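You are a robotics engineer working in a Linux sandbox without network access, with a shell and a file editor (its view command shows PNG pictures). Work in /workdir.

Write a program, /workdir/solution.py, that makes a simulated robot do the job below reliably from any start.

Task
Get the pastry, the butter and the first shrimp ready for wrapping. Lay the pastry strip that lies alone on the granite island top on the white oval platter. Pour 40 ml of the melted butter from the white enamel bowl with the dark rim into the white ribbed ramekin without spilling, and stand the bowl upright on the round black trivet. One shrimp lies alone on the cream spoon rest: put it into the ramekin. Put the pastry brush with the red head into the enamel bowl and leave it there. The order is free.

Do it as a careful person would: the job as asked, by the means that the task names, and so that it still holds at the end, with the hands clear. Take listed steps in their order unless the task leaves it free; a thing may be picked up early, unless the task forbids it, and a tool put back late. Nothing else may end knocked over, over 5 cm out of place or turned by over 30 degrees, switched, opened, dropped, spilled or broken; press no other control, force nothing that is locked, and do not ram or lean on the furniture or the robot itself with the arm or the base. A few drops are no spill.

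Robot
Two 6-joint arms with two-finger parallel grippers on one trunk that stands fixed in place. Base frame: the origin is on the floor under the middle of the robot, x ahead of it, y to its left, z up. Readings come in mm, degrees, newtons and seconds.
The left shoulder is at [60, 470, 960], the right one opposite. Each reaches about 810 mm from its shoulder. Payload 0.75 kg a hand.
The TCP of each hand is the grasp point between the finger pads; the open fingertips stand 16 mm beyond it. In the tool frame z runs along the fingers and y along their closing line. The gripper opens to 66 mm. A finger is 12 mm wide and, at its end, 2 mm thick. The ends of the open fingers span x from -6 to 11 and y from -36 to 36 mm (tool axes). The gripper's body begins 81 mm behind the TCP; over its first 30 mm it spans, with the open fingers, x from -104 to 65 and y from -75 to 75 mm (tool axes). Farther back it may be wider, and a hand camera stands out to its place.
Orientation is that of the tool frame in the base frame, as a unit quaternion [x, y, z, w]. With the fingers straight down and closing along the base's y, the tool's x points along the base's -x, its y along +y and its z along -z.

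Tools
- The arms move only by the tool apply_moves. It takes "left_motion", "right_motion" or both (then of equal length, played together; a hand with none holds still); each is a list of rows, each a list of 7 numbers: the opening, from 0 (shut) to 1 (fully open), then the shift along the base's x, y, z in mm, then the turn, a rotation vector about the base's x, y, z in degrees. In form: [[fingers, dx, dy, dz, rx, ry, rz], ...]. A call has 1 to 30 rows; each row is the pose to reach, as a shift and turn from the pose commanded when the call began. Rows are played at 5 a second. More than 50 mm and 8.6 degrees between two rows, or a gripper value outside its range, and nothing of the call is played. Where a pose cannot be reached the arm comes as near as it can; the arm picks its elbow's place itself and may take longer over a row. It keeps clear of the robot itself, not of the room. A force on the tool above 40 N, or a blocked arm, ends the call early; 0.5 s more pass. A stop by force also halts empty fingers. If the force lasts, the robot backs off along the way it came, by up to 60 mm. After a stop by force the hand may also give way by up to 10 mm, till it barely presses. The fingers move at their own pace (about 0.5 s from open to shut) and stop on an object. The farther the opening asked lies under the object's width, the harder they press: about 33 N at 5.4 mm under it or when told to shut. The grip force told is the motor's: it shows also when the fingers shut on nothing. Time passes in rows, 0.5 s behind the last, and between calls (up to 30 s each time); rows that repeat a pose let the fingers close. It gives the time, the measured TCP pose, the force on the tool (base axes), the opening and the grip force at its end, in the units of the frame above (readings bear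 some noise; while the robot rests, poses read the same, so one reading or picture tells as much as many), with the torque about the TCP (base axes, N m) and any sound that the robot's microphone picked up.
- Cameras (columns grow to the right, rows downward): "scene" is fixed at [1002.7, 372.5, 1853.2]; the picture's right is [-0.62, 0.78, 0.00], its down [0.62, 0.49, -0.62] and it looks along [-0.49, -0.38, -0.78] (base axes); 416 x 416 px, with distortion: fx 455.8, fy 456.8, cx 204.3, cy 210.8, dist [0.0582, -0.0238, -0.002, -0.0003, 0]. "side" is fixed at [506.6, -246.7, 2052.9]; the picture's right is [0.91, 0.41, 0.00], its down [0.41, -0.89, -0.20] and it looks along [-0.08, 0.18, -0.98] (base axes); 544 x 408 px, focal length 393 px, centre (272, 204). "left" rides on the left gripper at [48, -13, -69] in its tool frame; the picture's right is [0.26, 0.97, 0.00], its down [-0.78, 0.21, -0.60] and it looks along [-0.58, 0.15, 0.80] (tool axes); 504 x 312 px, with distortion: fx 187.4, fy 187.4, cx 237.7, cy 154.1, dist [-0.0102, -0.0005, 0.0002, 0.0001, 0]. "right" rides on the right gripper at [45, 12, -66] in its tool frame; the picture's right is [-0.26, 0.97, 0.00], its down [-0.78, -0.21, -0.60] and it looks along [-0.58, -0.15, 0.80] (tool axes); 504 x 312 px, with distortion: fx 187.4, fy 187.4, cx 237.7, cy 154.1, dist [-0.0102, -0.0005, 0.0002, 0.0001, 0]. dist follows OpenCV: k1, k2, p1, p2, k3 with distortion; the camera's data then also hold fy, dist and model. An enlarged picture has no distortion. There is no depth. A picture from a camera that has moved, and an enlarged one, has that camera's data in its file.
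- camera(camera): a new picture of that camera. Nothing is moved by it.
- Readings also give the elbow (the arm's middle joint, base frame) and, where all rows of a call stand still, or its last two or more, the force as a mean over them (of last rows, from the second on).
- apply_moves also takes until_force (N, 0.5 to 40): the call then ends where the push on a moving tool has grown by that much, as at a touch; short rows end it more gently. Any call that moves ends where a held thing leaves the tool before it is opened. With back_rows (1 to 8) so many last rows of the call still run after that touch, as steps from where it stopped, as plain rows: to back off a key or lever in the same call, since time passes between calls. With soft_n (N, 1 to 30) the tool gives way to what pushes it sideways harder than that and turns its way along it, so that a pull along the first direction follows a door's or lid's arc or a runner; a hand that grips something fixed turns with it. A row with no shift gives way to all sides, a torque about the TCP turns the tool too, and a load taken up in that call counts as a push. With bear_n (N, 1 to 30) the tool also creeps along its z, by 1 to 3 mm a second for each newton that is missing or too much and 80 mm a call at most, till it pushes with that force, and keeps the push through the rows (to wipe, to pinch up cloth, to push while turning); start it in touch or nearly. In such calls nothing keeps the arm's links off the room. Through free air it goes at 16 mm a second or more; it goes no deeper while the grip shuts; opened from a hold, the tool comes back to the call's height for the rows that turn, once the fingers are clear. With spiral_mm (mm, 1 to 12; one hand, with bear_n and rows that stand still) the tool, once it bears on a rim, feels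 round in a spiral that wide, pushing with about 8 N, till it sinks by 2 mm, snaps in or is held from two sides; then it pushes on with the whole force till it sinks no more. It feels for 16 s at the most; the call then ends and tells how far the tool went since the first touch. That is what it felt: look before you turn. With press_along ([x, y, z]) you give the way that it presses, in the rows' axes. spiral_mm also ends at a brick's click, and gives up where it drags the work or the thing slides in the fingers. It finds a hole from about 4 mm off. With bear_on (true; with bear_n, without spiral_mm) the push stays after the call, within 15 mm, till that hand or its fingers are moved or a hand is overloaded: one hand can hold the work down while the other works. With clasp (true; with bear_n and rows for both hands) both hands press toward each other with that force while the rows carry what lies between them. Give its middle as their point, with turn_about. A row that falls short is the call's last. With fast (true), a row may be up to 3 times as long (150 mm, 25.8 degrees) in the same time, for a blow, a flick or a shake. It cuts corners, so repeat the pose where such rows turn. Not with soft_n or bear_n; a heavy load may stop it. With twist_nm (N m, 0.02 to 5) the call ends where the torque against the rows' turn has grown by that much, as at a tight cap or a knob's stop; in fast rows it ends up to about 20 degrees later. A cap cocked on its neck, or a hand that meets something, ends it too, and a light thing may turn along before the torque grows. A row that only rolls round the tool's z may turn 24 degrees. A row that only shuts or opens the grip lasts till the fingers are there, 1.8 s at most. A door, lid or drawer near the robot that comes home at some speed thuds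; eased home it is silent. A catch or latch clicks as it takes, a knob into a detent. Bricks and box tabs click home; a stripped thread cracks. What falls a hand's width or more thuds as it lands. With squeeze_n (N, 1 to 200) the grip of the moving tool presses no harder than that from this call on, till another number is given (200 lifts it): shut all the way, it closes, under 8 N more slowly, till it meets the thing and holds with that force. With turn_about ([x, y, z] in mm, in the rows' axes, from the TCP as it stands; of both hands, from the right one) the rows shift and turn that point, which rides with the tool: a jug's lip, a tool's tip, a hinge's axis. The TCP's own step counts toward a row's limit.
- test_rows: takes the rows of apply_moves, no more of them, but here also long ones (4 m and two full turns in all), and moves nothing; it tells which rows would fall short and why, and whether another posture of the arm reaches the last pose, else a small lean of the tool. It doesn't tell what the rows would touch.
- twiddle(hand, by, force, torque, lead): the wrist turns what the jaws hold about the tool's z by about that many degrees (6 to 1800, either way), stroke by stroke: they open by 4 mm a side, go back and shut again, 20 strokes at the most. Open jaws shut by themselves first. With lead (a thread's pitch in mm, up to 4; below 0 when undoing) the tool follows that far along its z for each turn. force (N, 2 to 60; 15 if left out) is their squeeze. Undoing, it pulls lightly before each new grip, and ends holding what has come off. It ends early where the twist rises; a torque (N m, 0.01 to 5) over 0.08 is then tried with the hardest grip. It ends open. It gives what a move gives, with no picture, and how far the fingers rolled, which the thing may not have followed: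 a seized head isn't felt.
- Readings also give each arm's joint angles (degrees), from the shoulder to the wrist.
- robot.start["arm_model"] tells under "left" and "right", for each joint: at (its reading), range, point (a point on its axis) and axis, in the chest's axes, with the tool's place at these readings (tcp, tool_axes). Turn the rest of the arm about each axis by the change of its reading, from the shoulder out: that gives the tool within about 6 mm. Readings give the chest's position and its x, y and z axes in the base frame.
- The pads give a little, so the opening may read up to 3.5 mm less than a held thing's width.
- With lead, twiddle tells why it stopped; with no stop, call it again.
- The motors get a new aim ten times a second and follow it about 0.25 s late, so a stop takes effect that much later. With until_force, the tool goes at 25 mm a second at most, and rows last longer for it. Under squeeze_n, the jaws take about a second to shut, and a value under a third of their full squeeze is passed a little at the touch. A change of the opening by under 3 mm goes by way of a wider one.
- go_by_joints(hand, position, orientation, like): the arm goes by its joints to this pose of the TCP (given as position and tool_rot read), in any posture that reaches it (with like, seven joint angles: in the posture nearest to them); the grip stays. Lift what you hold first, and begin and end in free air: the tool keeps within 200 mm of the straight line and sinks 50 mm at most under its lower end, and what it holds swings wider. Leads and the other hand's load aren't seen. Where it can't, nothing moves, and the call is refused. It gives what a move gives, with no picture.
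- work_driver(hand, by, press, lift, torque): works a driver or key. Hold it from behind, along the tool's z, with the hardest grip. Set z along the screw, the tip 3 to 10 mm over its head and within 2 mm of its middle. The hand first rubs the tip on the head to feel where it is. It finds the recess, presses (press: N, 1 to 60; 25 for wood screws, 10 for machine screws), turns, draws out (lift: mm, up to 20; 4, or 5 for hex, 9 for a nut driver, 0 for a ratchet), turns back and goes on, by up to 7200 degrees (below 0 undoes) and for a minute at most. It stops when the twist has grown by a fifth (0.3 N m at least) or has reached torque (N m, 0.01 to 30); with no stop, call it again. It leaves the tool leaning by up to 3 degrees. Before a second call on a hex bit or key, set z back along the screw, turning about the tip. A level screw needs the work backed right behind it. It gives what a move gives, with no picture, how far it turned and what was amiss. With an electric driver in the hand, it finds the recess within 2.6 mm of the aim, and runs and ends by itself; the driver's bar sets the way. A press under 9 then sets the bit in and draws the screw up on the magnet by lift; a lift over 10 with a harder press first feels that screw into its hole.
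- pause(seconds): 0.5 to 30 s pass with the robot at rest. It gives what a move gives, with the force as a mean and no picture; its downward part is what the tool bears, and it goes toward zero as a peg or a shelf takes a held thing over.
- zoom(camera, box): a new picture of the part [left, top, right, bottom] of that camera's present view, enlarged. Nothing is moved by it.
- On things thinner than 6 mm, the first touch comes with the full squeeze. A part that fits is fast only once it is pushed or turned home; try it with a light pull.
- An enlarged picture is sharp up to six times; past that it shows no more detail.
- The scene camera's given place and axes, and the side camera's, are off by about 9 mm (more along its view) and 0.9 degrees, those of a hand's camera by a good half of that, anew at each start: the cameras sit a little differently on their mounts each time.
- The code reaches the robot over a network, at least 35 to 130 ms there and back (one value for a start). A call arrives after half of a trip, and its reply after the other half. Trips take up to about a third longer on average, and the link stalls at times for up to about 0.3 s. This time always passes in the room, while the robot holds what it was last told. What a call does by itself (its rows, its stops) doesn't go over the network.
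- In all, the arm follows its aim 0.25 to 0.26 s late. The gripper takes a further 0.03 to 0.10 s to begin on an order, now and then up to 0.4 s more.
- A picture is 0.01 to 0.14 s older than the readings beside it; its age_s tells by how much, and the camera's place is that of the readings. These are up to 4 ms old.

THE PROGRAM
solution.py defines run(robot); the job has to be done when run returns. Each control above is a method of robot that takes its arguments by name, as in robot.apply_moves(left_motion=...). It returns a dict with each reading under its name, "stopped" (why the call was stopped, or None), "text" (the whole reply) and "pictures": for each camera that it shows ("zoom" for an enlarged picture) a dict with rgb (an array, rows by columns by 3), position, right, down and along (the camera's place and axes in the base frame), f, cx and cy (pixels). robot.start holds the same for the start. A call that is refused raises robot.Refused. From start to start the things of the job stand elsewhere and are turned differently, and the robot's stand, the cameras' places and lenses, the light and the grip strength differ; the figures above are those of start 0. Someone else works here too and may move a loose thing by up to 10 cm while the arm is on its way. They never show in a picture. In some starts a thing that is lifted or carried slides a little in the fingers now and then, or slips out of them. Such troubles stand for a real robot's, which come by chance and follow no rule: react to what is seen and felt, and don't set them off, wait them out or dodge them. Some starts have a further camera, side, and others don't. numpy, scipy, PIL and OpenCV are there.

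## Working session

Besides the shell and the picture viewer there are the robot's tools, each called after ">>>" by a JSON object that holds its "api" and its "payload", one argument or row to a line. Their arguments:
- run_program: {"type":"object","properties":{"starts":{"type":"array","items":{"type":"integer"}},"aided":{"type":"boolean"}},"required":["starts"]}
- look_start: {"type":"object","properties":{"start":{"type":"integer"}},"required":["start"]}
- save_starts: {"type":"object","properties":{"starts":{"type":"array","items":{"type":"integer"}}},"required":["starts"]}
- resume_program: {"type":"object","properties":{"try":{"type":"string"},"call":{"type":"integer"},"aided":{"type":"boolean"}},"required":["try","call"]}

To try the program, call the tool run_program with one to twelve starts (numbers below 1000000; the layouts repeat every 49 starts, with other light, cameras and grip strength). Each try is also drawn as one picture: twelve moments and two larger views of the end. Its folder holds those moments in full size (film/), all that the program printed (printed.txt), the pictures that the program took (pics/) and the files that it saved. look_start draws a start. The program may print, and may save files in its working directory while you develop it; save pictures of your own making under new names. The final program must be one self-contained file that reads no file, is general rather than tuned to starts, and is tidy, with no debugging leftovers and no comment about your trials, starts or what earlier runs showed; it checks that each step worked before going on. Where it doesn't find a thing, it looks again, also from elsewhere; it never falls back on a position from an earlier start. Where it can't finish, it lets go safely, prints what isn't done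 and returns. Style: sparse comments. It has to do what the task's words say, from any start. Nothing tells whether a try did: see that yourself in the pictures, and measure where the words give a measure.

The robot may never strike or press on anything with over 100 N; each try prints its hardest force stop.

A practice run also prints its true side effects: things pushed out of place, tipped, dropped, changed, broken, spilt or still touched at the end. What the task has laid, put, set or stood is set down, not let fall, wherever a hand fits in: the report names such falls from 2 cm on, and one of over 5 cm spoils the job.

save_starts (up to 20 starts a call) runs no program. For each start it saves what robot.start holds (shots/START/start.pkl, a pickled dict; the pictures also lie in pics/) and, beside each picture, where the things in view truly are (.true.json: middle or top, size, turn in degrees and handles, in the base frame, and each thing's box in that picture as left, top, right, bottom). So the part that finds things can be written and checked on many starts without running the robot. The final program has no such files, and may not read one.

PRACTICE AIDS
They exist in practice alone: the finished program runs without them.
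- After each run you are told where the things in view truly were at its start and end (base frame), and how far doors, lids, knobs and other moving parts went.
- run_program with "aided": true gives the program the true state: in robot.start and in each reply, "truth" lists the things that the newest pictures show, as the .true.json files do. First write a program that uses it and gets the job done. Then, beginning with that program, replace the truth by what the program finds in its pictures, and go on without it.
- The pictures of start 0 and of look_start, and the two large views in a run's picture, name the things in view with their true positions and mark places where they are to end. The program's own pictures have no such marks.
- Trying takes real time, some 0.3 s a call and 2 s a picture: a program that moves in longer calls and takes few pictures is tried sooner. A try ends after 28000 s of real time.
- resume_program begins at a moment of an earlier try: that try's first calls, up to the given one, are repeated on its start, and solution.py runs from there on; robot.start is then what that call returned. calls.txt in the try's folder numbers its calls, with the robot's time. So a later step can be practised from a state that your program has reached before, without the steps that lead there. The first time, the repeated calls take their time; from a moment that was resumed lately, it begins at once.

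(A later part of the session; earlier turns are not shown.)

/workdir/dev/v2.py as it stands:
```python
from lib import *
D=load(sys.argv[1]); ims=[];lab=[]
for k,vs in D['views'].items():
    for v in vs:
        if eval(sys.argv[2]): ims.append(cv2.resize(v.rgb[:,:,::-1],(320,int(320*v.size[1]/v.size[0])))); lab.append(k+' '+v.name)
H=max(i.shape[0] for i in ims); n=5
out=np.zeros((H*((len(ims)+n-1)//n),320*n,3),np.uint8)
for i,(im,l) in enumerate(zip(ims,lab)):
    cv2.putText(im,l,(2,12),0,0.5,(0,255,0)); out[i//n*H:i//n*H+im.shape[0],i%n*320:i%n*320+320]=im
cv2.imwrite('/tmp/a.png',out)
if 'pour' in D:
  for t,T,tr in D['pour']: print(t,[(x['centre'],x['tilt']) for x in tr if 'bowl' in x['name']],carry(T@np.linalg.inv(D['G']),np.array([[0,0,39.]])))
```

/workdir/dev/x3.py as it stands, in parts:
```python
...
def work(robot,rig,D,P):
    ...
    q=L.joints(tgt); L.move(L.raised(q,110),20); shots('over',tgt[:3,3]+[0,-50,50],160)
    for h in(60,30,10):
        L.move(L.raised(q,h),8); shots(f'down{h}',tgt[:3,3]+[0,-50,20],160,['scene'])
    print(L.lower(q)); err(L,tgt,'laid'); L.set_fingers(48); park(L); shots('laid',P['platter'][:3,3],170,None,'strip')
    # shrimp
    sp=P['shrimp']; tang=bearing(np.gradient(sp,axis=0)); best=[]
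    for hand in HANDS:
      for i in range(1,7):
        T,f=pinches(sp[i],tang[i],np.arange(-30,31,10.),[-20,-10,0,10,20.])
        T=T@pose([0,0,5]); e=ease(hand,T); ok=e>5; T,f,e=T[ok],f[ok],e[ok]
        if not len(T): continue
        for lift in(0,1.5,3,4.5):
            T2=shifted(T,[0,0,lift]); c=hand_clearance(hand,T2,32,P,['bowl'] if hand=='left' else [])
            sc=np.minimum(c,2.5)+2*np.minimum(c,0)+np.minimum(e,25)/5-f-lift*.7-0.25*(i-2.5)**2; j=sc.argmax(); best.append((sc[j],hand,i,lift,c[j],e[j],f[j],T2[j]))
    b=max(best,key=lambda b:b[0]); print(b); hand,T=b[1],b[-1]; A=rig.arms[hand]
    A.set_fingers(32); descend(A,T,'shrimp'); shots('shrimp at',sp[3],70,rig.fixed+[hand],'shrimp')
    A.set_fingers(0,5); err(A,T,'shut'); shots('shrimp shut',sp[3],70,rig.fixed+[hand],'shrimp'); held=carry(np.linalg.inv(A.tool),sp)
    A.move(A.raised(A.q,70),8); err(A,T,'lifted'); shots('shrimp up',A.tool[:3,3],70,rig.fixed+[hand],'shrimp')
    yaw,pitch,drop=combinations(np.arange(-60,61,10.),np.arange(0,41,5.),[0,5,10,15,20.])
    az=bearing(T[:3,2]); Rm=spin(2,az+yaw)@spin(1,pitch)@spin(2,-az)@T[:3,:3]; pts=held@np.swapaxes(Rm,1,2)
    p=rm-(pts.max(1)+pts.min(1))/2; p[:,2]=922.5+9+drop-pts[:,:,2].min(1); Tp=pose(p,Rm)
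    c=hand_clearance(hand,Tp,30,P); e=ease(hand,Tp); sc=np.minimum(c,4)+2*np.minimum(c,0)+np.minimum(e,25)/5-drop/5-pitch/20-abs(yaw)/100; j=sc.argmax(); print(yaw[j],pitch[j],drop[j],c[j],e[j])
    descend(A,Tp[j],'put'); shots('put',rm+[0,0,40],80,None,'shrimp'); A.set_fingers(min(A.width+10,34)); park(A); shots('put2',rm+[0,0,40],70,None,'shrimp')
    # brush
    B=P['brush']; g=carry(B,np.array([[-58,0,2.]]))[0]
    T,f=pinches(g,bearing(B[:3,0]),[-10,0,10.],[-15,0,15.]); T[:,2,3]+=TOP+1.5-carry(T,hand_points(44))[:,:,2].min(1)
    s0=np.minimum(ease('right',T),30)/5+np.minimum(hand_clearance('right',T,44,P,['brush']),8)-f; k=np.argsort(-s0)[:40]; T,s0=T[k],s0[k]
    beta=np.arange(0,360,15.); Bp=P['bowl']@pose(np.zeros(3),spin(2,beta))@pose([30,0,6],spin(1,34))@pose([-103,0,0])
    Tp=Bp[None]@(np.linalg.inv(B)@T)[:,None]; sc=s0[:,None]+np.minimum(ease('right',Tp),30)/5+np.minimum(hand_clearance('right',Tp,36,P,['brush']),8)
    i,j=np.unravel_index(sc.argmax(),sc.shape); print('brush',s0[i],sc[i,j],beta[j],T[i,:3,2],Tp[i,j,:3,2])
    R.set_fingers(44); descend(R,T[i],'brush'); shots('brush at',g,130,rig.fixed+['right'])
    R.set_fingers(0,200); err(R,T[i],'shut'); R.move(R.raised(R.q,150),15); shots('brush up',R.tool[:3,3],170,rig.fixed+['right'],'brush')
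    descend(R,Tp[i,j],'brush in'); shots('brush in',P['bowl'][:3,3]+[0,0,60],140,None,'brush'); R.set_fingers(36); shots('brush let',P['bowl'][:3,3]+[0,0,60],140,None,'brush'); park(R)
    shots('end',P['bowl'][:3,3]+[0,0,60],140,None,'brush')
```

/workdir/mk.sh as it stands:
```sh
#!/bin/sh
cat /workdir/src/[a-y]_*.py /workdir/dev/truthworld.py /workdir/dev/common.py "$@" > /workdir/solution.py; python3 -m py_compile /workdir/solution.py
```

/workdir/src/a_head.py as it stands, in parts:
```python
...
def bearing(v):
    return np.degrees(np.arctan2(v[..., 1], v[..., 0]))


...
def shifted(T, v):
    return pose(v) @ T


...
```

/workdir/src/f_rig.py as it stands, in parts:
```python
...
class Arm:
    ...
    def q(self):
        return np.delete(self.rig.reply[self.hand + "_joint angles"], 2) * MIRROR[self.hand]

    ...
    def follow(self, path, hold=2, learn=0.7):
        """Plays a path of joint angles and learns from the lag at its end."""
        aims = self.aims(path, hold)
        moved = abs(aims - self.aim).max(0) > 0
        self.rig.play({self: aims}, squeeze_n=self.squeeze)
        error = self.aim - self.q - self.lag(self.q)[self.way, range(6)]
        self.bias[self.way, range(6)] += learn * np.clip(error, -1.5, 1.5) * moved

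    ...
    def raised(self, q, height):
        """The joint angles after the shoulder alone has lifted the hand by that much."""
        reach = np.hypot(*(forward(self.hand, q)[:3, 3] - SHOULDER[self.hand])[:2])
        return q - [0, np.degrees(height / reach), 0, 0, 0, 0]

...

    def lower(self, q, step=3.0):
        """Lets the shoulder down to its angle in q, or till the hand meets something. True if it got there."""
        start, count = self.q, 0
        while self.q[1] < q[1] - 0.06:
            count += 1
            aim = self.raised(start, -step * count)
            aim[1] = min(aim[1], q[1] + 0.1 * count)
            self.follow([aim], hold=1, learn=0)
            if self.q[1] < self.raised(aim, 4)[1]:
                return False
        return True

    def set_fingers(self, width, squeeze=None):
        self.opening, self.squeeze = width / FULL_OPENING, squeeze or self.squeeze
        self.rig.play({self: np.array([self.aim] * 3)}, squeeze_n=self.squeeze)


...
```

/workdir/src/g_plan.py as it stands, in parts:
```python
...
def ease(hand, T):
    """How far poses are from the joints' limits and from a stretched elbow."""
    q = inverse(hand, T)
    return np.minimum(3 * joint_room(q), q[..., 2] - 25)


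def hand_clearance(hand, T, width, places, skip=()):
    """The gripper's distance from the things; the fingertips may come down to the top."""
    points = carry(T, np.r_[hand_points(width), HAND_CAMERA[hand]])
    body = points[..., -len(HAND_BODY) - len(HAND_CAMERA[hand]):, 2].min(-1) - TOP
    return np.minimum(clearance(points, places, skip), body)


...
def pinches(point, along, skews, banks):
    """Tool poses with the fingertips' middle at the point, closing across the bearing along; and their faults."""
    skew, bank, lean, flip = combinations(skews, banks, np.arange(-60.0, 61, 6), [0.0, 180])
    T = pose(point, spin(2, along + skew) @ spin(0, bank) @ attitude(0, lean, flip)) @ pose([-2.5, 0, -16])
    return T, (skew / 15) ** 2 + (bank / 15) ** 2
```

```bash
cd /workdir && python3 - <<'E'
s=open('src/f_rig.py').read()
a=s.index('    def lower('); b=s.index('    def set_fingers')
s=s[:a]+'''    def lower(self, q, step=3.0):
        """Lets the shoulder down to its angle in q, or till the hand meets something. True if it got there."""
        aim = self.q
        while self.q[1] < q[1] - 0.08:
            aim[1] = min(self.raised(aim, -step)[1], max(q[1], aim[1] + 0.12))
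            self.follow([aim], hold=1, learn=0)
            if self.q[1] < self.raised(aim, 4)[1]:
                return False
        return True

'''+s[b:]
open('src/f_rig.py','w').write(s)
s=open('src/g_plan.py').read()
s=s.replace("np.arange(-60.0, 61, 6)","np.arange(-64.0, 65, 4)")
open('src/g_plan.py','w').write(s)
s=open('dev/x3.py').read()
a=s.index("        T,f=pinches(sp[i]"); b=s.index("    b=max(best")
s=s[:a]+'''        T,f=pinches(sp[i],tang[i],np.arange(-32,33,8.),np.arange(-24,25,8.))
        e=ease(hand,T); ok=e>8; T,f,e=T[ok],f[ok],e[ok]
        if not len(T): continue
        for dz in(-5,-3,-1,1):
            T2=shifted(T,[0,0,dz]); c=hand_clearance(hand,T2,30,P,['bowl'] if hand=='left' else [])
            sc=np.where(c<0,-99,np.minimum(c,3)+np.minimum(e,25)/5-f*.6-dz*.7-0.15*(i-2.5)**2); j=sc.argmax(); best.append((sc[j],hand,i,dz,c[j],e[j],f[j],T2[j]))
'''+s[b:]
s=s.replace("A.set_fingers(32)","A.set_fingers(30)").replace("sc=np.minimum(c,4)+2*np.minimum(c,0)+","sc=np.where(c<1,-99,np.minimum(c,4))+").replace("[0,5,10,15,20.]","[0,5,10,15,20,25,30.]")
s=s.replace("T,f=pinches(g,bearing(B[:3,0]),[-10,0,10.],[-15,0,15.]);","T,f=pinches(g,bearing(B[:3,0]),[-10,0,10.],[-15,0,15.]); f=f+3*(1+T[:,2,2]);")
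open('dev/x3.py','w').write(s)
E
./mk.sh dev/x3.py; cd dev; for s in 0 6 8; do python3 fake.py $s 2>&1 | cut -c1-200 | grep -v "\[{" | grep -v " err " ; done
```

```text
0 22.400000000000002
strip [ 0.52 -0.09 -0.85] 6.229967897188556
0.1
31.871575482695988 1.245993579437711
True
(np.float64(-0.9241875974425147), 'left', 5, 1, np.float64(0.5), np.float64(9.59989534612076), np.float64(2.844444444444445), array([[ -0.04,   0.79,   0.62, 685.22],
       [  0.69,   0.47,  -0.55,  59.08],
       [ -0.72,   0.41,  -0.56, 946.8 ],
       [  0.  ,   0.  ,   0.  ,   1.  ]]))
0.0 0.0 30.0 4.0 31.099808552861973
brush 13.158019401015952 27.02505756160508 225.0 [ 0.69 -0.11 -0.72] [ 0.69  0.69 -0.21]
150.6 159
0 22.400000000000002
strip [ 0.52 -0.09 -0.85] 6.229967897188556
0.0
29.283343372386057 1.245993579437711
True
(np.float64(-99.0), 'left', 5, -5, np.float64(-50.53876640668307), np.float64(9.252364606028543), np.float64(3.6977777777777785), array([[ -0.01,  -0.71,   0.7 , 683.83],
       [ -0.57,  -0.57,  -0.59,  12.88],
       [  0.82,  -0.41,  -0.4 , 934.35],
       [  0.  ,   0.  ,   0.  ,   1.  ]]))
30.0 10.0 30.0 1.798449993133545 -3.0497529386838025
brush 13.819077862357725 27.819077862357723 180.0 [ 0.31  0.14 -0.94] [ 0.81 -0.   -0.59]
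166.39999999999995 158
0 22.400000000000002
strip [ 0.52 -0.09 -0.85] 6.229967897188556
0.1
48.60585986390316 1.245993579437711
True
(np.float64(2.6704280816178048), 'right', 3, 1, np.float64(0.5), np.float64(16.24630707475569), np.float64(0.5688888888888889), array([[ -0.2 ,  -0.87,   0.46, 636.21],
       [ -0.59,   0.48,   0.65, -31.9 ],
       [ -0.78,  -0.14,  -0.61, 948.71],
       [  0.  ,   0.  ,   0.  ,   1.  ]]))
-50.0 15.0 20.0 4.893799781799316 28.706879502633157
brush 13.970804206224711 27.970804206224713 165.0 [-0.13  0.05 -0.99] [ 0.65 -0.17 -0.74]
153.8 157
```

>>> {"api": "run_program", "payload": {
  "starts": [0,8,5,4],
  "aided": true
}}

```text
start 0: the program crashed; ended at 104 s after 92 calls; force stops 1, the hardest at 40 N; side effects: none; picture: runs/010_start0/film.png
truly, at the start (base frame, mm): kataifi pastry strip middle [578.0, 101.0, 919.0]; serving platter middle [610.0, 250.0, 928.0], turned -90.0 degrees; white enamel bowl middle [661.0, -208.0, 953.0], turned -174.0 degrees; ramekin middle [600.0, 0.0, 937.0], turned -90.0 degrees; trivet middle [425.0, -72.0, 923.0], turned -90.0 degrees; peeled shrimp middle [684.0, 33.0, 932.0]; pastry brush middle [589.0, -378.0, 920.0], turned 171.0 degrees
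truly, at the end (base frame, mm): kataifi pastry strip middle [603.0, 258.0, 926.0]; serving platter middle [610.0, 250.0, 928.0], turned -90.0 degrees; white enamel bowl middle [661.0, -208.0, 953.0], turned -174.0 degrees; ramekin middle [600.0, 0.0, 937.0], turned -90.0 degrees; trivet middle [425.0, -72.0, 923.0], turned -90.0 degrees; peeled shrimp middle [684.0, 33.0, 932.0]; pastry brush middle [589.0, -378.0, 920.0], turned 171.0 degrees; cream spoon rest middle [724.0, 31.0, 941.0], turned -90.0 degrees; butcher block board middle [1015.0, -60.0, 933.0], turned -90.0 degrees; kataifi pastry bundle middle [1095.0, -35.0, 988.0]; clear plastic bag middle [1099.0, -37.0, 1002.0]; kataifi pastry strip middle [1101.0, 9.0, 1028.0]; kataifi pastry strip middle [1102.0, 10.0, 1040.0]; kataifi pastry strip middle [1101.0, -38.0, 1031.0]; kataifi pastry strip middle [1089.0, -79.0, 1028.0]; kataifi pastry strip middle [1092.0, -80.0, 1040.0]
.0, 114.0, 969.0], [620.0, 80.0, 914.0]], 'top_z': 994.0}]
lift       t=66.0 err [0.39 0.18 1.15] [-0.02 -0.42  0.06] e [ 0.16 -2.52 -0.69 -0.29 -0.02  0.34] w 4.0 F [-2.4, 1.9, -9.2] q [-48.  18.  74.  22.  63. -44.]
lift110 [{'name': 'kataifi pastry strip', 'centre': [514.0, 113.0, 995.0], 'corners': [[590.0, 105.0, 922.0], [429.0, 133.0, 1023.0], [421.0, 113.0, 1019.0], [587.0, 81.0, 923.0]], 'top_z': 1045.0}]
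31.871575482695988 1.245993579437711
True
laid       t=80.5 err [ 0.6   0.99 -0.42] [-0.14  0.17  0.23] e [ 0.01 -0.48 -0.91 -0.31  0.12 -0.26] w 4.0 F [-26.3, 1.7, -3.7] q [ -6.  41.  56. -32.  77.  84.]
laid [{'name': 'kataifi pastry strip', 'centre': [603.0, 258.0, 926.0], 'corners': [[611.0, 356.0, 926.0], [589.0, 360.0, 929.0], [572.0, 155.0, 930.0], [592.0, 156.0, 924.0]], 'top_z': 934.0}]
(np.float64(-0.9241875974425147), 'left', 5, 1, np.float64(0.5), np.float64(9.59989534612076), np.float64(2.844444444444445), array([[ -0.04,   0.79,   0.62, 685.22],
       [  0.69,   0.47,  -0.55,  59.08],
       [ -0.72,   0.41,  -0.56, 946.8 ],
       [  0.  ,   0.  ,   0.  ,   1.  ]]))
Traceback (most recent call last):
  File "solution.py", line 702, in run
    try: work(robot,rig,D,P)
         ~~~~^^^^^^^^^^^^^^^
  File "solution.py", line 743, in work
    A.set_fingers(30); descend(A,T,'shrimp'); shots('shrimp at',sp[3],70,rig.fixed+[hand],'shrimp')
                       ~~~~~~~^^^^^^^^^^^^^^
  File "solution.py", line 714, in descend
    H=forward(arm.hand,arm.raised(q,35)+rig.calibration.zero[arm.hand]); arm.settle(H); err(arm,H,tag+' pre')
                                                                         ~~~~~~~~~~^^^
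  File "solution.py", line 545, in settle
    self.follow([self.joints(T)], hold=1)
    ~~~~~~~~~~~^^^^^^^^^^^^^^^^^^^^^^^^^^
  File "solution.py", line 537, in follow
    self.rig.play({self: aims}, squeeze_n=self.squeeze)
    ~~~~~~~~~~~~~^^^^^^^^^^^^^^^^^^^^^^^^^^^^^^^^^^^^^^
  File "solution.py", line 687, in logged
    try: play(aims,**kw)
         ~~~~^^^^^^^^^^^
  File "solution.py", line 440, in play
    raise Stopped(reason)
<run_path>.Stopped: stopped in row 3 (left hand): the force on the tool passed its limit at 40 N (the readings are from after the stop); the commanded pose is now the measured one

start 8: the program ran to its end; ended at 181 s after 156 calls; force stops 0; side effects: none; picture: runs/010_start8/film.png
truly, at the start (base frame, mm): kataifi pastry strip middle [528.0, 51.0, 919.0]; serving platter middle [560.0, 200.0, 928.0], turned -90.0 degrees; white enamel bowl middle [540.0, -200.0, 953.0], turned -90.0 degrees; ramekin middle [550.0, -50.0, 937.0], turned -90.0 degrees; trivet middle [375.0, -122.0, 923.0], turned -90.0 degrees; peeled shrimp middle [634.0, -17.0, 932.0]; pastry brush middle [535.0, -376.0, 920.0], turned -23.0 degrees
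truly, at the end (base frame, mm): kataifi pastry strip middle [542.0, 208.0, 926.0]; serving platter middle [555.0, 201.0, 928.0], turned -86.0 degrees; white enamel bowl middle [540.0, -200.0, 953.0], turned -90.0 degrees; ramekin middle [550.0, -50.0, 937.0], turned -90.0 degrees; trivet middle [375.0, -122.0, 923.0], turned -90.0 degrees; peeled shrimp middle [634.0, -19.0, 932.0]; pastry brush middle [594.0, -205.0, 982.0], turned 164.0 degrees; lemon middle [690.0, -710.0, 942.0], turned -60.0 degrees
[630.0, 16.0, 934.0], [607.0, -38.0, 922.0], [628.0, -43.0, 932.0]], 'top_z': 943.0}]
-50.0 0.0 15.0 3.5 46.102820630414016
put pre    t=123.5 err [-0.9   0.24 -1.12] [ 0.14  0.09 -0.02] e [ 0.05 -0.22 -0.09 -0.55  0.02  0.16] w 0.0 F [2.4, 3.7, 6.1] q [ 50.  31.  72. -50.  44.  60.]
put True   t=127.7 err [ 0.04 -0.13 -0.9 ] [-0.35 -0.24 -0.08] e [ 0.05 -0.45 -0.61 -0.05 -0.21  0.05] w 0.0 F [-11.1, -16.3, -1.9] q [ 50.  34.  71. -50.  45.  60.]
put [{'name': 'peeled shrimp', 'centre': [634.0, -19.0, 932.0], 'corners': [[652.0, -3.0, 939.0], [630.0, 16.0, 934.0], [607.0, -38.0, 922.0], [628.0, -43.0, 932.0]], 'top_z': 943.0}]
put2 [{'name': 'peeled shrimp', 'centre': [634.0, -19.0, 932.0], 'corners': [[652.0, -3.0, 939.0], [630.0, 16.0, 934.0], [607.0, -38.0, 922.0], [628.0, -43.0, 932.0]], 'top_z': 943.0}]
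brush 13.970804206224711 27.970804206224713 165.0 [-0.13  0.05 -0.99] [ 0.65 -0.17 -0.74]
brush pre  t=147.3 err [ 0.95  0.76 -0.34] [ 0.14 -0.19 -0.31] e [-0.21 -0.3  -0.78  0.05  0.22 -0.11] w 44.2 F [-9.3, -1.6, -0.6] q [13. 19. 82.  7. 79. 32.]
brush True t=151.4 err [1.25 0.09 1.55] [ 0.17 -0.21 -0.2 ] e [-0.11 -0.28 -0.68  0.05  0.12 -0.13] w 44.2 F [-14.9, -2.1, -2.3] q [13. 23. 82.  7. 80. 32.]
shut       t=153.2 err [ 1.53 -0.12  1.56] [ 0.17 -0.21 -0.2 ] e [-0.11 -0.28 -0.58  0.05  0.12 -0.03] w 16.3 F [1.7, 1.4, 4.3] q [13. 23. 82.  7. 80. 32.]
brush up [{'name': 'pastry brush', 'centre': [523.0, -375.0, 1083.0], 'size': [206.0, 36.0, 11.0], 'yaw': -25.0, 'tilt': 19, 'foot_top_z': [1047.0, 1119.0], 'handles': [[490.0, -359.0, 1072.0]]}]
brush in pre t=165.8 err [0.69 0.81 0.41] [-0.1  -0.28  0.14] e [ 0.16 -0.33 -0.91  0.5   0.15 -0.13] w 16.3 F [-12.3, -8.8, -3.6] q [  33.   31.   56.  -32.   62. -127.]
brush in True t=169.8 err [0.15 2.72 1.71] [ 0.46 -0.03  0.19] e [ 0.06 -0.62 -0.41 -0.07 -0.48  0.07] w 16.3 F [-21.1, -13.4, -6.0] q [  33.   35.   55.  -31.   62. -127.]
brush in [{'name': 'pastry brush', 'centre': [594.0, -205.0, 983.0], 'size': [206.0, 36.0, 11.0], 'yaw': 164.0, 'tilt': 34, 'foot_top_z': [920.0, 1046.0], 'handles': [[625.0, -214.0, 1004.0]]}]
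brush let [{'name': 'pastry brush', 'centre': [594.0, -205.0, 982.0], 'size': [206.0, 36.0, 11.0], 'yaw': 164.0, 'tilt': 36, 'foot_top_z': [917.0, 1047.0], 'handles': [[625.0, -214.0, 1004.0]]}]
end [{'name': 'pastry brush', 'centre': [594.0, -205.0, 982.0], 'size': [206.0, 36.0, 11.0], 'yaw': 164.0, 'tilt': 36, 'foot_top_z': [917.0, 1047.0], 'handles': [[625.0, -214.0, 1004.0]]}]

start 5: the program ran to its end; ended at 193 s after 159 calls; force stops 0; side effects: none; picture: runs/010_start5/film.png
truly, at the start (base frame, mm): kataifi pastry strip middle [528.0, 101.0, 919.0]; serving platter middle [560.0, 250.0, 928.0], turned -90.0 degrees; white enamel bowl middle [540.0, -150.0, 953.0], turned -90.0 degrees; ramekin middle [550.0, 0.0, 937.0], turned -90.0 degrees; trivet middle [380.0, -6.0, 923.0], turned 174.0 degrees; peeled shrimp middle [634.0, 33.0, 932.0]; pastry brush middle [639.0, -382.0, 920.0], turned 97.0 degrees
truly, at the end (base frame, mm): kataifi pastry strip middle [568.0, 262.0, 926.0]; serving platter middle [567.0, 255.0, 928.0], turned -98.0 degrees; white enamel bowl middle [540.0, -150.0, 953.0], turned -90.0 degrees; ramekin middle [550.0, 0.0, 937.0], turned -90.0 degrees; trivet middle [380.0, -6.0, 923.0], turned 174.0 degrees; peeled shrimp middle [630.0, 34.0, 932.0]; pastry brush middle [639.0, -382.0, 920.0], turned 97.0 degrees; lemon middle [690.0, -660.0, 942.0], turned -60.0 degrees
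2.0, 69.0, 929.0], [601.0, 21.0, 923.0], [621.0, 12.0, 933.0]], 'top_z': 943.0}]
30.0 20.0 30.0 5.1968994140625 23.179398184682142
put pre    t=131.9 err [ 0.77 -0.19  0.82] [-0.01 -0.08  0.52] e [ 0.26 -3.24  0.49 -0.04 -0.67  0.16] w 0.0 F [22.5, -23.1, 7.1] q [-43.  38.  48.   2.  59. -41.]
put True   t=137.5 err [-1.02 -0.76 -3.88] [ 0.07  0.23 -0.22] e [-0.14 -0.34 -0.27  0.23 -0.23 -0.11] w 0.0 F [-2.9, 2.6, 3.7] q [-43.  40.  49.   1.  58. -40.]
put [{'name': 'peeled shrimp', 'centre': [630.0, 34.0, 932.0], 'corners': [[652.0, 48.0, 937.0], [632.0, 69.0, 929.0], [601.0, 21.0, 923.0], [621.0, 12.0, 933.0]], 'top_z': 943.0}]
put2 [{'name': 'peeled shrimp', 'centre': [630.0, 34.0, 932.0], 'corners': [[652.0, 48.0, 937.0], [632.0, 69.0, 929.0], [601.0, 21.0, 923.0], [621.0, 12.0, 933.0]], 'top_z': 943.0}]
brush 12.89071863857047 26.89071863857047 135.0 [ 0.26 -0.04 -0.96] [ 0.6  -0.24 -0.76]
brush pre  t=160.2 err [-0.66 -0.49  3.66] [ 0.24 -0.11 -0.54] e [-0.25 -2.63 -0.99  0.3   0.02 -0.01] w 44.0 F [3.0, 0.1, -6.6] q [  4.  34.  58.  -3.  68. -93.]
brush True t=164.7 err [ 1.73 -1.46  3.65] [ 0.27 -0.5  -0.07] e [-0.15 -0.31 -0.59  0.2   0.12 -0.01] w 44.0 F [-14.5, -0.2, -1.8] q [  4.  38.  58.  -3.  68. -94.]
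shut       t=166.6 err [ 2.18 -1.26  2.64] [ 0.2  -0.58 -0.07] e [-0.05 -0.31 -0.79  0.2   0.42 -0.01] w 0.0 F [6.5, 2.0, 5.8] q [  4.  38.  58.  -3.  68. -94.]
brush up [{'name': 'pastry brush', 'centre': [639.0, -382.0, 920.0], 'size': [206.0, 36.0, 11.0], 'yaw': 97.0, 'tilt': 0, 'foot_top_z': [914.0, 925.0], 'handles': [[643.0, -421.0, 919.0]]}]
brush in pre t=176.8 err [-0.44  0.62  1.05] [-0.05  0.07  0.07] e [ 0.12 -2.94  0.5  -0.37 -0.48  0.21] w 0.0 F [21.2, 15.4, 6.1] q [  36.   30.   56.  -35.   69. -100.]
brush in True t=181.2 err [-1.02  0.82 -0.91] [-0.49  0.01  0.32] e [ 0.02 -0.84  0.   -0.46 -0.33  0.01] w 0.0 F [-17.9, -13.2, -4.6] q [  36.   34.   56.  -35.   69. -100.]
brush in [{'name': 'pastry brush', 'centre': [639.0, -382.0, 920.0], 'size': [206.0, 36.0, 11.0], 'yaw': 97.0, 'tilt': 0, 'foot_top_z': [914.0, 925.0], 'handles': [[643.0, -421.0, 919.0]]}]
brush let [{'name': 'pastry brush', 'centre': [639.0, -382.0, 920.0], 'size': [206.0, 36.0, 11.0], 'yaw': 97.0, 'tilt': 0, 'foot_top_z': [914.0, 925.0], 'handles': [[643.0, -421.0, 919.0]]}]
end [{'name': 'pastry brush', 'centre': [639.0, -382.0, 920.0], 'size': [206.0, 36.0, 11.0], 'yaw': 97.0, 'tilt': 0, 'foot_top_z': [914.0, 925.0], 'handles': [[643.0, -421.0, 919.0]]}]

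start 4: the program ran to its end; ended at 195 s after 168 calls; force stops 0; side effects: none; picture: runs/010_start4/film.png
truly, at the start (base frame, mm): kataifi pastry strip middle [478.0, 1.0, 919.0]; serving platter middle [510.0, 150.0, 928.0], turned -90.0 degrees; white enamel bowl middle [490.0, -250.0, 953.0], turned -90.0 degrees; ramekin middle [500.0, -100.0, 937.0], turned -90.0 degrees; trivet middle [335.0, -256.0, 923.0], turned 77.0 degrees; peeled shrimp middle [584.0, -67.0, 932.0]; pastry brush middle [402.0, -455.0, 920.0], turned -175.0 degrees; cream spoon rest middle [624.0, -68.0, 941.0], turned -90.0 degrees
truly, at the end (base frame, mm): kataifi pastry strip middle [524.0, 188.0, 929.0]; serving platter middle [510.0, 150.0, 928.0], turned -90.0 degrees; white enamel bowl middle [490.0, -250.0, 953.0], turned -90.0 degrees; ramekin middle [500.0, -100.0, 937.0], turned -90.0 degrees; trivet middle [335.0, -256.0, 923.0], turned 77.0 degrees; peeled shrimp middle [498.0, -107.0, 930.0]; pastry brush middle [480.0, -299.0, 981.0], turned 75.0 degrees; lemon middle [640.0, -760.0, 942.0], turned -60.0 degrees
corners': [[607.0, -69.0, 999.0], [599.0, -48.0, 973.0], [555.0, -88.0, 986.0], [566.0, -96.0, 994.0]], 'top_z': 1012.0}]
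-50.0 0.0 15.0 4.0 32.49448327808079
put pre    t=135.0 err [0.36 0.55 1.82] [ 0.11 -0.04  0.21] e [ 0.24 -2.87  0.17 -0.32 -0.52  0.16] w 10.8 F [5.3, 5.1, -3.7] q [ 51.  34.  57. -35.  77.  66.]
put True   t=140.2 err [ 0.27  2.49 -3.29] [ 0.23 -0.43  0.53] e [ 0.04 -0.6  -0.44 -0.06 -0.34 -0.19] w 10.8 F [-11.3, -12.9, -0.9] q [ 51.  38.  58. -35.  76.  66.]
put [{'name': 'peeled shrimp', 'centre': [499.0, -103.0, 942.0], 'corners': [[528.0, -96.0, 922.0], [468.0, -89.0, 937.0], [470.0, -103.0, 945.0], [518.0, -118.0, 946.0]], 'top_z': 960.0}]
put2 [{'name': 'peeled shrimp', 'centre': [498.0, -107.0, 930.0], 'corners': [[523.0, -116.0, 930.0], [533.0, -92.0, 927.0], [467.0, -94.0, 928.0], [475.0, -116.0, 933.0]], 'top_z': 940.0}]
brush 14.0 28.0 75.0 [-0. -0. -1.] [-0.14 -0.54 -0.83]
brush pre  t=157.7 err [-0.27 -0.61 -0.53] [ 0.38 -0.43 -0.04] e [ 0.01 -0.2  -0.01 -0.16 -0.05  0.23] w 43.7 F [3.8, 1.3, 6.3] q [ 3.  7. 99. -2. 67. -2.]
brush True t=162.9 err [-0.77 -0.48 -2.13] [-0.18 -0.1  -0.15] e [ 0.01 -0.26 -0.67  0.26  0.34 -0.23] w 43.7 F [-8.2, -0.7, 1.4] q [ 4. 12. 99. -2. 68. -2.]
shut       t=164.6 err [-1.06  0.75 -2.7 ] [ 0.05  0.02 -0.15] e [-0.09 -0.36 -0.57 -0.04  0.24 -0.33] w 16.1 F [-11.8, -0.7, -0.5] q [ 4. 12. 99. -2. 68. -2.]
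brush up [{'name': 'pastry brush', 'centre': [393.0, -456.0, 1045.0], 'size': [206.0, 36.0, 11.0], 'yaw': -175.0, 'tilt': 21, 'foot_top_z': [1003.0, 1086.0], 'handles': [[429.0, -452.0, 1058.0]]}]
brush in pre t=178.3 err [ 0.22 -0.12  1.09] [-0.2  -0.21 -0.14] e [ 0.09 -2.41 -0.03 -0.21 -0.13 -0.13] w 16.1 F [22.0, 11.8, 7.7] q [ 29.  23.  63. -28. 111. 129.]
brush in True t=186.6 err [ 0.03 -0.18 -2.43] [-0.38  0.08  0.25] e [-0.01 -0.41 -0.38 -0.21  0.32  0.02] w 16.1 F [-9.6, -7.0, -2.2] q [ 29.  28.  63. -28. 111. 129.]
brush in [{'name': 'pastry brush', 'centre': [480.0, -299.0, 981.0], 'size': [206.0, 36.0, 11.0], 'yaw': 75.0, 'tilt': 34, 'foot_top_z': [919.0, 1044.0], 'handles': [[471.0, -331.0, 1003.0]]}]
brush let [{'name': 'pastry brush', 'centre': [480.0, -299.0, 981.0], 'size': [206.0, 36.0, 11.0], 'yaw': 75.0, 'tilt': 35, 'foot_top_z': [917.0, 1044.0], 'handles': [[471.0, -330.0, 1002.0]]}]
end [{'name': 'pastry brush', 'centre': [480.0, -299.0, 981.0], 'size': [206.0, 36.0, 11.0], 'yaw': 75.0, 'tilt': 35, 'foot_top_z': [917.0, 1044.0], 'handles': [[471.0, -330.0, 1002.0]]}]
```

```bash
cd /workdir && for s in 5 8 4; do grep -v "^ *\[" runs/010_start$s/printed.txt | cut -c1-230 | sed "s/'name': //; s/'centre'://; s/\.0\b//g" | head -32 | grep -v "^down\|^brush\|^put"; done
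```

```text
{'left': 7, 'right': 7} 25.8
strip [ 0.52 -0.09 -0.85] 6.229967897188556
strip pre  t=45.7 err [-0.69 -0.43 -0.27] [-0.14 -0.27  0.17] e [-0.06 -0.51 -0.11  0.12 -0.22  0.04] w 50 F [-6.9, 6.4, 1.9] q [-47.  20.  88.  25.  45. -55.]
strip True t=51.5 err [-0.08 -1.51  2.54] [-0.48  0.22  0.13] e [ 0.06 -0.39 -0.41  0.19 -0.18 -0.09] w 50 F [-12.3, 12.8, -1.5] q [-47.  23.  87.  24.  46. -54.]
shut       t=56.1 err [ 0.93 -1.36  2.59] [-0.21  0.06 -0.03] e [ 0.06 -0.49 -0.31  0.09 -0.18 -0.19] w 2 F [-6.5, 6, -0.3] q [-47.  23.  87.  24.  46. -54.]
17.1
drag       t=60.1 err [ 0.13 -1.06  0.88] [-0.35  0.05  0.07] e [-0.12 -2.38  0.11  0.34 -0.14 -0.18] w 1.9 F [12.4, -13, -1.6] q [-51.  17.  98.  27.  45. -61.]
drag [{'kataifi pastry strip',  [481, 111, 920], 'corners': [[593, 108, 917], [377, 134, 916], [367, 113, 919], [587, 77, 914]], 'top_z': 929}]
lift       t=62.6 err [-0.71  0.6  -0.93] [-0.3  -0.13  0.13] e [-0.12 -2.2  -1.21 -0.23  0.55  0.63] w 1.9 F [0, 0, -8.6] q [-51.  15.  96.  26.  48. -59.]
lift25 [{'kataifi pastry strip',  [478, 112, 935], 'corners': [[588, 109, 917], [377, 135, 941], [367, 115, 945], [582, 77, 914]], 'top_z': 954}]
lift       t=65.2 err [-1.32 -0.56  1.85] [ 0.09  0.15 -0.15] e [-0.02 -2.24 -0.8   0.11 -0.12  0.15] w 1.9 F [1, 0.5, -8.9] q [-52.  13.  91.  23.  54. -55.]
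lift60 [{'kataifi pastry strip',  [472, 111, 960], 'corners': [[571, 111, 914], [376, 134, 977], [366, 114, 981], [567, 79, 914]], 'top_z': 990}]
lift       t=68.5 err [ 0.63 -0.56  1.13] [0.06 0.02 0.06] e [ 0.15 -2.52 -0.28  0.12 -0.38  0.06] w 1.9 F [5.8, -7.5, -2.4] q [-51.  12.  83.  21.  62. -50.]
lift110 [{'kataifi pastry strip',  [464, 111, 998], 'corners': [[535, 102, 921], [378, 134, 1025], [368, 113, 1030], [533, 79, 925]], 'top_z': 1040}]
51.33197928751093 1.245993579437711
True
laid       t=86.5 err [1.41 0.69 2.03] [-0.38 -0.56 -0.09] e [-0.07 -0.06 -0.79 -0.04  0.01 -0.36] w 2 F [-19.7, 0.9, -0.1] q [ -5.  29.  76. -37.  70.  89.]
laid [{'kataifi pastry strip',  [560, 256, 926], 'corners': [[572, 155, 923], [561, 356, 927], [538, 361, 931], [540, 158, 923]], 'top_z': 933}]
(np.float64(4.544694196192101), 'left', 6, -5, np.float64(0.4153311931459037), np.float64(20.867648348564316), np.float64(2.844444444444445), array([[ -0.68,   0.66,   0.32, 633.57],
shrimp pre t=110.4 err [-1.61 -0.21 -1.76] [ 0.36  0.62 -0.14] e [-0.08 -3.37  0.26 -0.44 -0.3   0.17] w 30.1 F [11.6, -4.7, -4.8] q [-25.  48.  46. -46.  47.  28.]
shrimp False t=118.5 err [-0.64 -2.66  4.46] [ 0.09 -1.01 -0.4 ] e [ 0.34  0.65  0.35  0.44  0.7  -1.14] w 29.4 F [23, -11.9, 14] q [-25.  51.  46. -47.  46.  30.]
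shrimp at [{'peeled shrimp',  [632, 43, 941], 'corners': [[656, 54, 938], [637, 71, 923], [601, 30, 941], [623, 24, 945]], 'top_z': 957}]
shut       t=121.7 err [0.41 2.35 0.99] [ 0.21 -0.01  0.19] e [-0.06  0.55  0.05  0.44  0.3  -0.54] w 0 F [-0.1, -0.5, 11] q [-25.  51.  47. -47.  46.  29.]
shrimp shut [{'peeled shrimp',  [630, 37, 935], 'corners': [[653, 50, 936], [633, 69, 921], [600, 25, 929], [629, 17, 939]], 'top_z': 948}]
lifted     t=125.5 err [-2.86  4.   70.39] [-1.75 -4.96  0.25] e [ 0.04 -2.8  -0.35 -0.66  0.    0.36] w 0 F [14.9, -5.1, -3] q [-25.  44.  47. -46.  47.  28.]
shrimp up [{'peeled shrimp',  [630, 34, 932], 'corners': [[652, 48, 937], [632, 69, 929], [601, 21, 923], [621, 12, 933]], 'top_z': 943}]
30 20 30 5.1968994140625 23.179398184682142
{'left': 7, 'right': 7} 23.9
strip [ 0.52 -0.09 -0.85] 6.229967897188556
strip pre  t=45.6 err [0.23 0.21 1.03] [-0.14 -0.21  0.06] e [ 0.12 -0.04 -1.13  0.23  0.43 -0.11] w 49.9 F [-10, 12.6, -1.1] q [-52.  27.  76.  29.  53. -58.]
strip True t=49.9 err [ 2.29 -0.08  2.91] [-0.13 -0.49  0.35] e [-0.2  -0.32 -0.54  0.31  0.06 -0.11] w 49.9 F [-8.6, 13.4, 0.4] q [-52.  31.  75.  29.  53. -58.]
shut       t=54.4 err [ 2.09 -0.58  1.89] [-0.01 -0.35  0.38] e [-0.1  -0.52 -0.24  0.31 -0.14 -0.11] w 2.6 F [-2, 1.3, 2.1] q [-52.  31.  75.  29.  54. -58.]
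9.2
drag       t=58.4 err [0.34 0.39 0.02] [-0.03 -0.11  0.1 ] e [-0.11 -2.57  0.02  0.01 -0.44  0.22] w 2.6 F [11.5, -16.9, -1.9] q [-57.  24.  87.  32.  51. -65.]
drag [{'kataifi pastry strip',  [481, 60, 920], 'corners': [[593, 53, 917], [376, 88, 918], [368, 67, 918], [587, 21, 914]], 'top_z': 929}]
lift       t=60.9 err [-1.02 -0.33 -0.41] [-0.21  0.12  0.17] e [-0.11 -2.58 -0.84 -0.17  0.23  0.58] w 2.6 F [0.5, -0.5, -8.6] q [-57.  22.  84.  30.  55. -63.]
lift25 [{'kataifi pastry strip',  [478, 60, 932], 'corners': [[588, 53, 917], [375, 88, 947], [365, 70, 936], [582, 21, 914]], 'top_z': 954}]
lift       t=63.3 err [-1.29 -1.21 -0.33] [-0.1   0.1  -0.43] e [-0.11 -2.56 -0.97  0.12  0.44  0.07] w 2.6 F [1.1, -0.3, -8.8] q [-57.  20.  80.  28.  60. -59.]
lift60 [{'kataifi pastry strip',  [472, 60, 955], 'corners': [[575, 54, 914], [375, 87, 983], [365, 71, 971], [569, 22, 914]], 'top_z': 990}]
lift       t=66.2 err [-0.85  0.01  0.1 ] [-0.04 -0.03 -0.08] e [-0.19 -2.35 -1.21  0.1   0.45  0.25] w 2.6 F [1.5, -1.5, -9.7] q [-57.  19.  72.  26.  68. -55.]
lift110 [{'kataifi pastry strip',  [461, 63, 991], 'corners': [[538, 58, 914], [375, 89, 1034], [365, 73, 1021], [534, 28, 922]], 'top_z': 1041}]
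48.60585986390316 1.245993579437711
False
laid       t=84.4 err [-0.19  0.02  0.51] [-0.3  -0.17 -0.07] e [ 0.06  0.31 -0.37  0.31  0.55  0.12] w 2.2 F [-0.9, 1.5, 8.2] q [-12.  31.  74. -32.  69.  81.]
laid [{'kataifi pastry strip',  [542, 208, 926], 'corners': [[552, 307, 927], [536, 315, 935], [518, 108, 928], [550, 105, 924]], 'top_z': 935}]
(np.float64(2.6704280816178048), 'right', 3, 1, np.float64(0.5), np.float64(16.24630707475569), np.float64(0.5688888888888889), array([[ -0.2 ,  -0.87,   0.46, 636.21],
shrimp pre t=107.1 err [ 0.82 -0.7   0.64] [-0.16 -0.18  0.06] e [-0.17 -0.74 -0.47  0.08 -0.15  0.33] w 30.1 F [-17.6, -9.8, -2.4] q [ 32.  50.  41.  30.  38. -50.]
shrimp False t=111.3 err [ 2.14 -1.88 12.67] [ 1.36 -0.2  -1.12] e [-0.07  0.12 -0.22 -0.15 -0.05 -0.54] w 29.8 F [-24.8, -14.6, 1.6] q [ 32.  52.  41.  31.  38. -49.]
shrimp at [{'peeled shrimp',  [634, -17, 932], 'corners': [[654, -3, 938], [633, 17, 932], [606, -34, 922], [627, -41, 933]], 'top_z': 943}]
shut       t=114.3 err [ 1.9  -0.98  7.78] [ 0.88 -0.32 -0.62] e [-0.07 -0.38 -0.12 -0.35 -0.05  0.26] w 0.6 F [-4.1, -0.9, 5.1] q [ 32.  52.  41.  31.  38. -50.]
shrimp shut [{'peeled shrimp',  [636, -20, 934], 'corners': [[656, -4, 937], [642, 18, 935], [608, -39, 929], [631, -45, 932]], 'top_z': 943}]
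lifted     t=117.8 err [-0.7  -3.94 75.59] [ 3.37 -4.77 -0.62] e [-0.07 -3.06 -0.02  0.25 -0.55 -0.14] w 0 F [11.2, 8.9, -2.5] q [ 32.  47.  41.  30.  38. -50.]
shrimp up [{'peeled shrimp',  [634, -19, 932], 'corners': [[652, -3, 939], [630, 16, 934], [607, -38, 922], [628, -43, 932]], 'top_z': 943}]
-50 0 15 3.5 46.102820630414016
{'left': 6, 'right': 7} 23.7
strip [ 0.52 -0.09 -0.85] 6.229967897188556
strip pre  t=45.8 err [ 0.91 -0.41  0.92] [ 0.01 -0.25 -0.27] e [ 0.09 -0.14 -0.83  0.06  0.21  0.01] w 49.9 F [-4.5, 6, 2.2] q [-61.  30.  71.  32.  57. -63.]
strip True t=49.8 err [ 2.18 -1.47  4.93] [-0.7  -0.42  0.18] e [-0.01 -0.17 -1.04  0.16  0.61  0.05] w 49.9 F [-9, 16.5, -2.3] q [-61.  33.  70.  32.  57. -64.]
shut       t=54.4 err [ 2.77 -1.41  4.69] [-0.37 -0.32  0.71] e [-0.01 -0.47 -0.34  0.16 -0.19  0.15] w 0 F [-2.9, 6.3, 1.8] q [-61.  34.  70.  32.  58. -64.]
14.8
drag       t=58.4 err [ 1.85  0.1  -0.09] [-0.47  0.13  0.15] e [-0.47 -2.82  0.06  0.5  -0.01 -0.27] w 0 F [9.7, -18.8, -1.2] q [-65.  27.  81.  34.  56. -70.]
drag [{'kataifi pastry strip',  [434, 11, 920], 'corners': [[548, 3, 917], [321, 47, 922], [325, 32, 916], [542, -29, 914]], 'top_z': 929}]
lift       t=60.7 err [-1.41 -1.37  1.47] [-0.38  0.11 -0.04] e [-0.3  -2.72 -0.84  0.36  0.33  0.11] w 0 F [2, -2.2, -8.5] q [-66.  26.  78.  33.  59. -68.]
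lift25 [{'kataifi pastry strip',  [419, 13, 931], 'corners': [[523, 11, 917], [325, 52, 937], [325, 52, 937], [520, -21, 914]], 'top_z': 955}]
lift       t=63.2 err [-1.56 -1.11  0.24] [-0.08 -0.18  0.11] e [-0.1  -2.73 -0.86  0.06  0.3   0.53] w 0 F [1.7, -2.4, -7.4] q [-66.  24.  74.  32.  65. -65.]
lift60 [{'kataifi pastry strip',  [413, 13, 951], 'corners': [[511, 9, 916], [325, 51, 974], [325, 51, 974], [507, -23, 914]], 'top_z': 990}]
lift       t=66.2 err [-0.04  0.33  3.6 ] [-0.2  -0.08 -0.19] e [ 0.16 -2.45 -0.68  0.24  0.14 -0.01] w 0 F [-0.7, 0.1, -6.9] q [-66.  24.  65.  30.  73. -60.]
lift110 [{'kataifi pastry strip',  [402, 15, 989], 'corners': [[475, 7, 914], [328, 54, 1028], [328, 54, 1028], [471, -23, 922]], 'top_z': 1044}]
59.80936249630902 1.245993579437711
False
laid       t=85.3 err [ 0.88 -0.07  2.65] [-0.46 -0.01  0.5 ] e [ 0.06  0.29 -0.55 -0.06  0.19 -0.12] w 0 F [-11.5, 3.7, 3.3] q [-20.  24.  85. -31.  60.  78.]
laid [{'kataifi pastry strip',  [524, 188, 929], 'corners': [[549, 145, 933], [551, 207, 927], [477, 250, 936], [485, 117, 925]], 'top_z': 948}]
(np.float64(10.205771697831509), 'right', 3, -5, np.float64(3), np.float64(22.98302515582421), np.float64(1.4222222222222223), array([[ -0.63,  -0.6 ,   0.49, 586.68],
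shrimp pre t=111.3 err [ 1.05  0.66 -0.17] [ 0.15 -0.39  0.06] e [-0.1  -0.71 -0.43  0.   -0.02  0.14] w 29.9 F [-16, -13.5, -3.1] q [ 40.  42.  49. -12.  54.   3.]
shrimp True t=119.5 err [ 0.42 -0.46 -1.58] [ 0.21  0.05 -0.03] e [-0.   -0.3  -0.22 -0.22 -0.29  0.04] w 30.1 F [-22.9, -18.9, -2.1] q [ 40.  45.  49. -12.  54.   3.]
shrimp at [{'peeled shrimp',  [582, -68, 932], 'corners': [[601, -45, 933], [589, -31, 931], [554, -85, 926], [584, -89, 935]], 'top_z': 943}]
shut       t=122.4 err [-0.65  1.9  -2.02] [ 0.15 -0.09  0.31] e [-0.3  -0.3  -0.32  0.08 -0.09 -0.06] w 14 F [-7.4, -6.3, 2.2] q [ 40.  45.  49. -12.  54.   3.]
shrimp shut [{'peeled shrimp',  [583, -70, 933], 'corners': [[608, -65, 937], [590, -34, 931], [554, -87, 927], [577, -92, 931]], 'top_z': 946}]
lifted     t=125.8 err [-2.26 -1.01 64.07] [ 3.67 -4.5   0.23] e [-0.2  -3.06 -0.62 -0.02 -0.19  0.04] w 10.8 F [0.4, 1.6, -7] q [ 40.  39.  49. -12.  54.   3.]
shrimp up [{'peeled shrimp',  [584, -75, 994], 'corners': [[607, -69, 999], [599, -48, 973], [555, -88, 986], [566, -96, 994]], 'top_z': 1012}]
-50 0 15 4 32.49448327808079
```

```bash
cd /workdir/dev && python3 v2.py 010_start5 "not k.startswith('brush') and k not in('end','put','put2','shrimp up') and (v.name!='side' or 'shrimp' in k or k=='laid') and (v.name not in HANDS or ' at' in k or 'shut' in k or k=='lift110')"
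```

```text
(no output)
```

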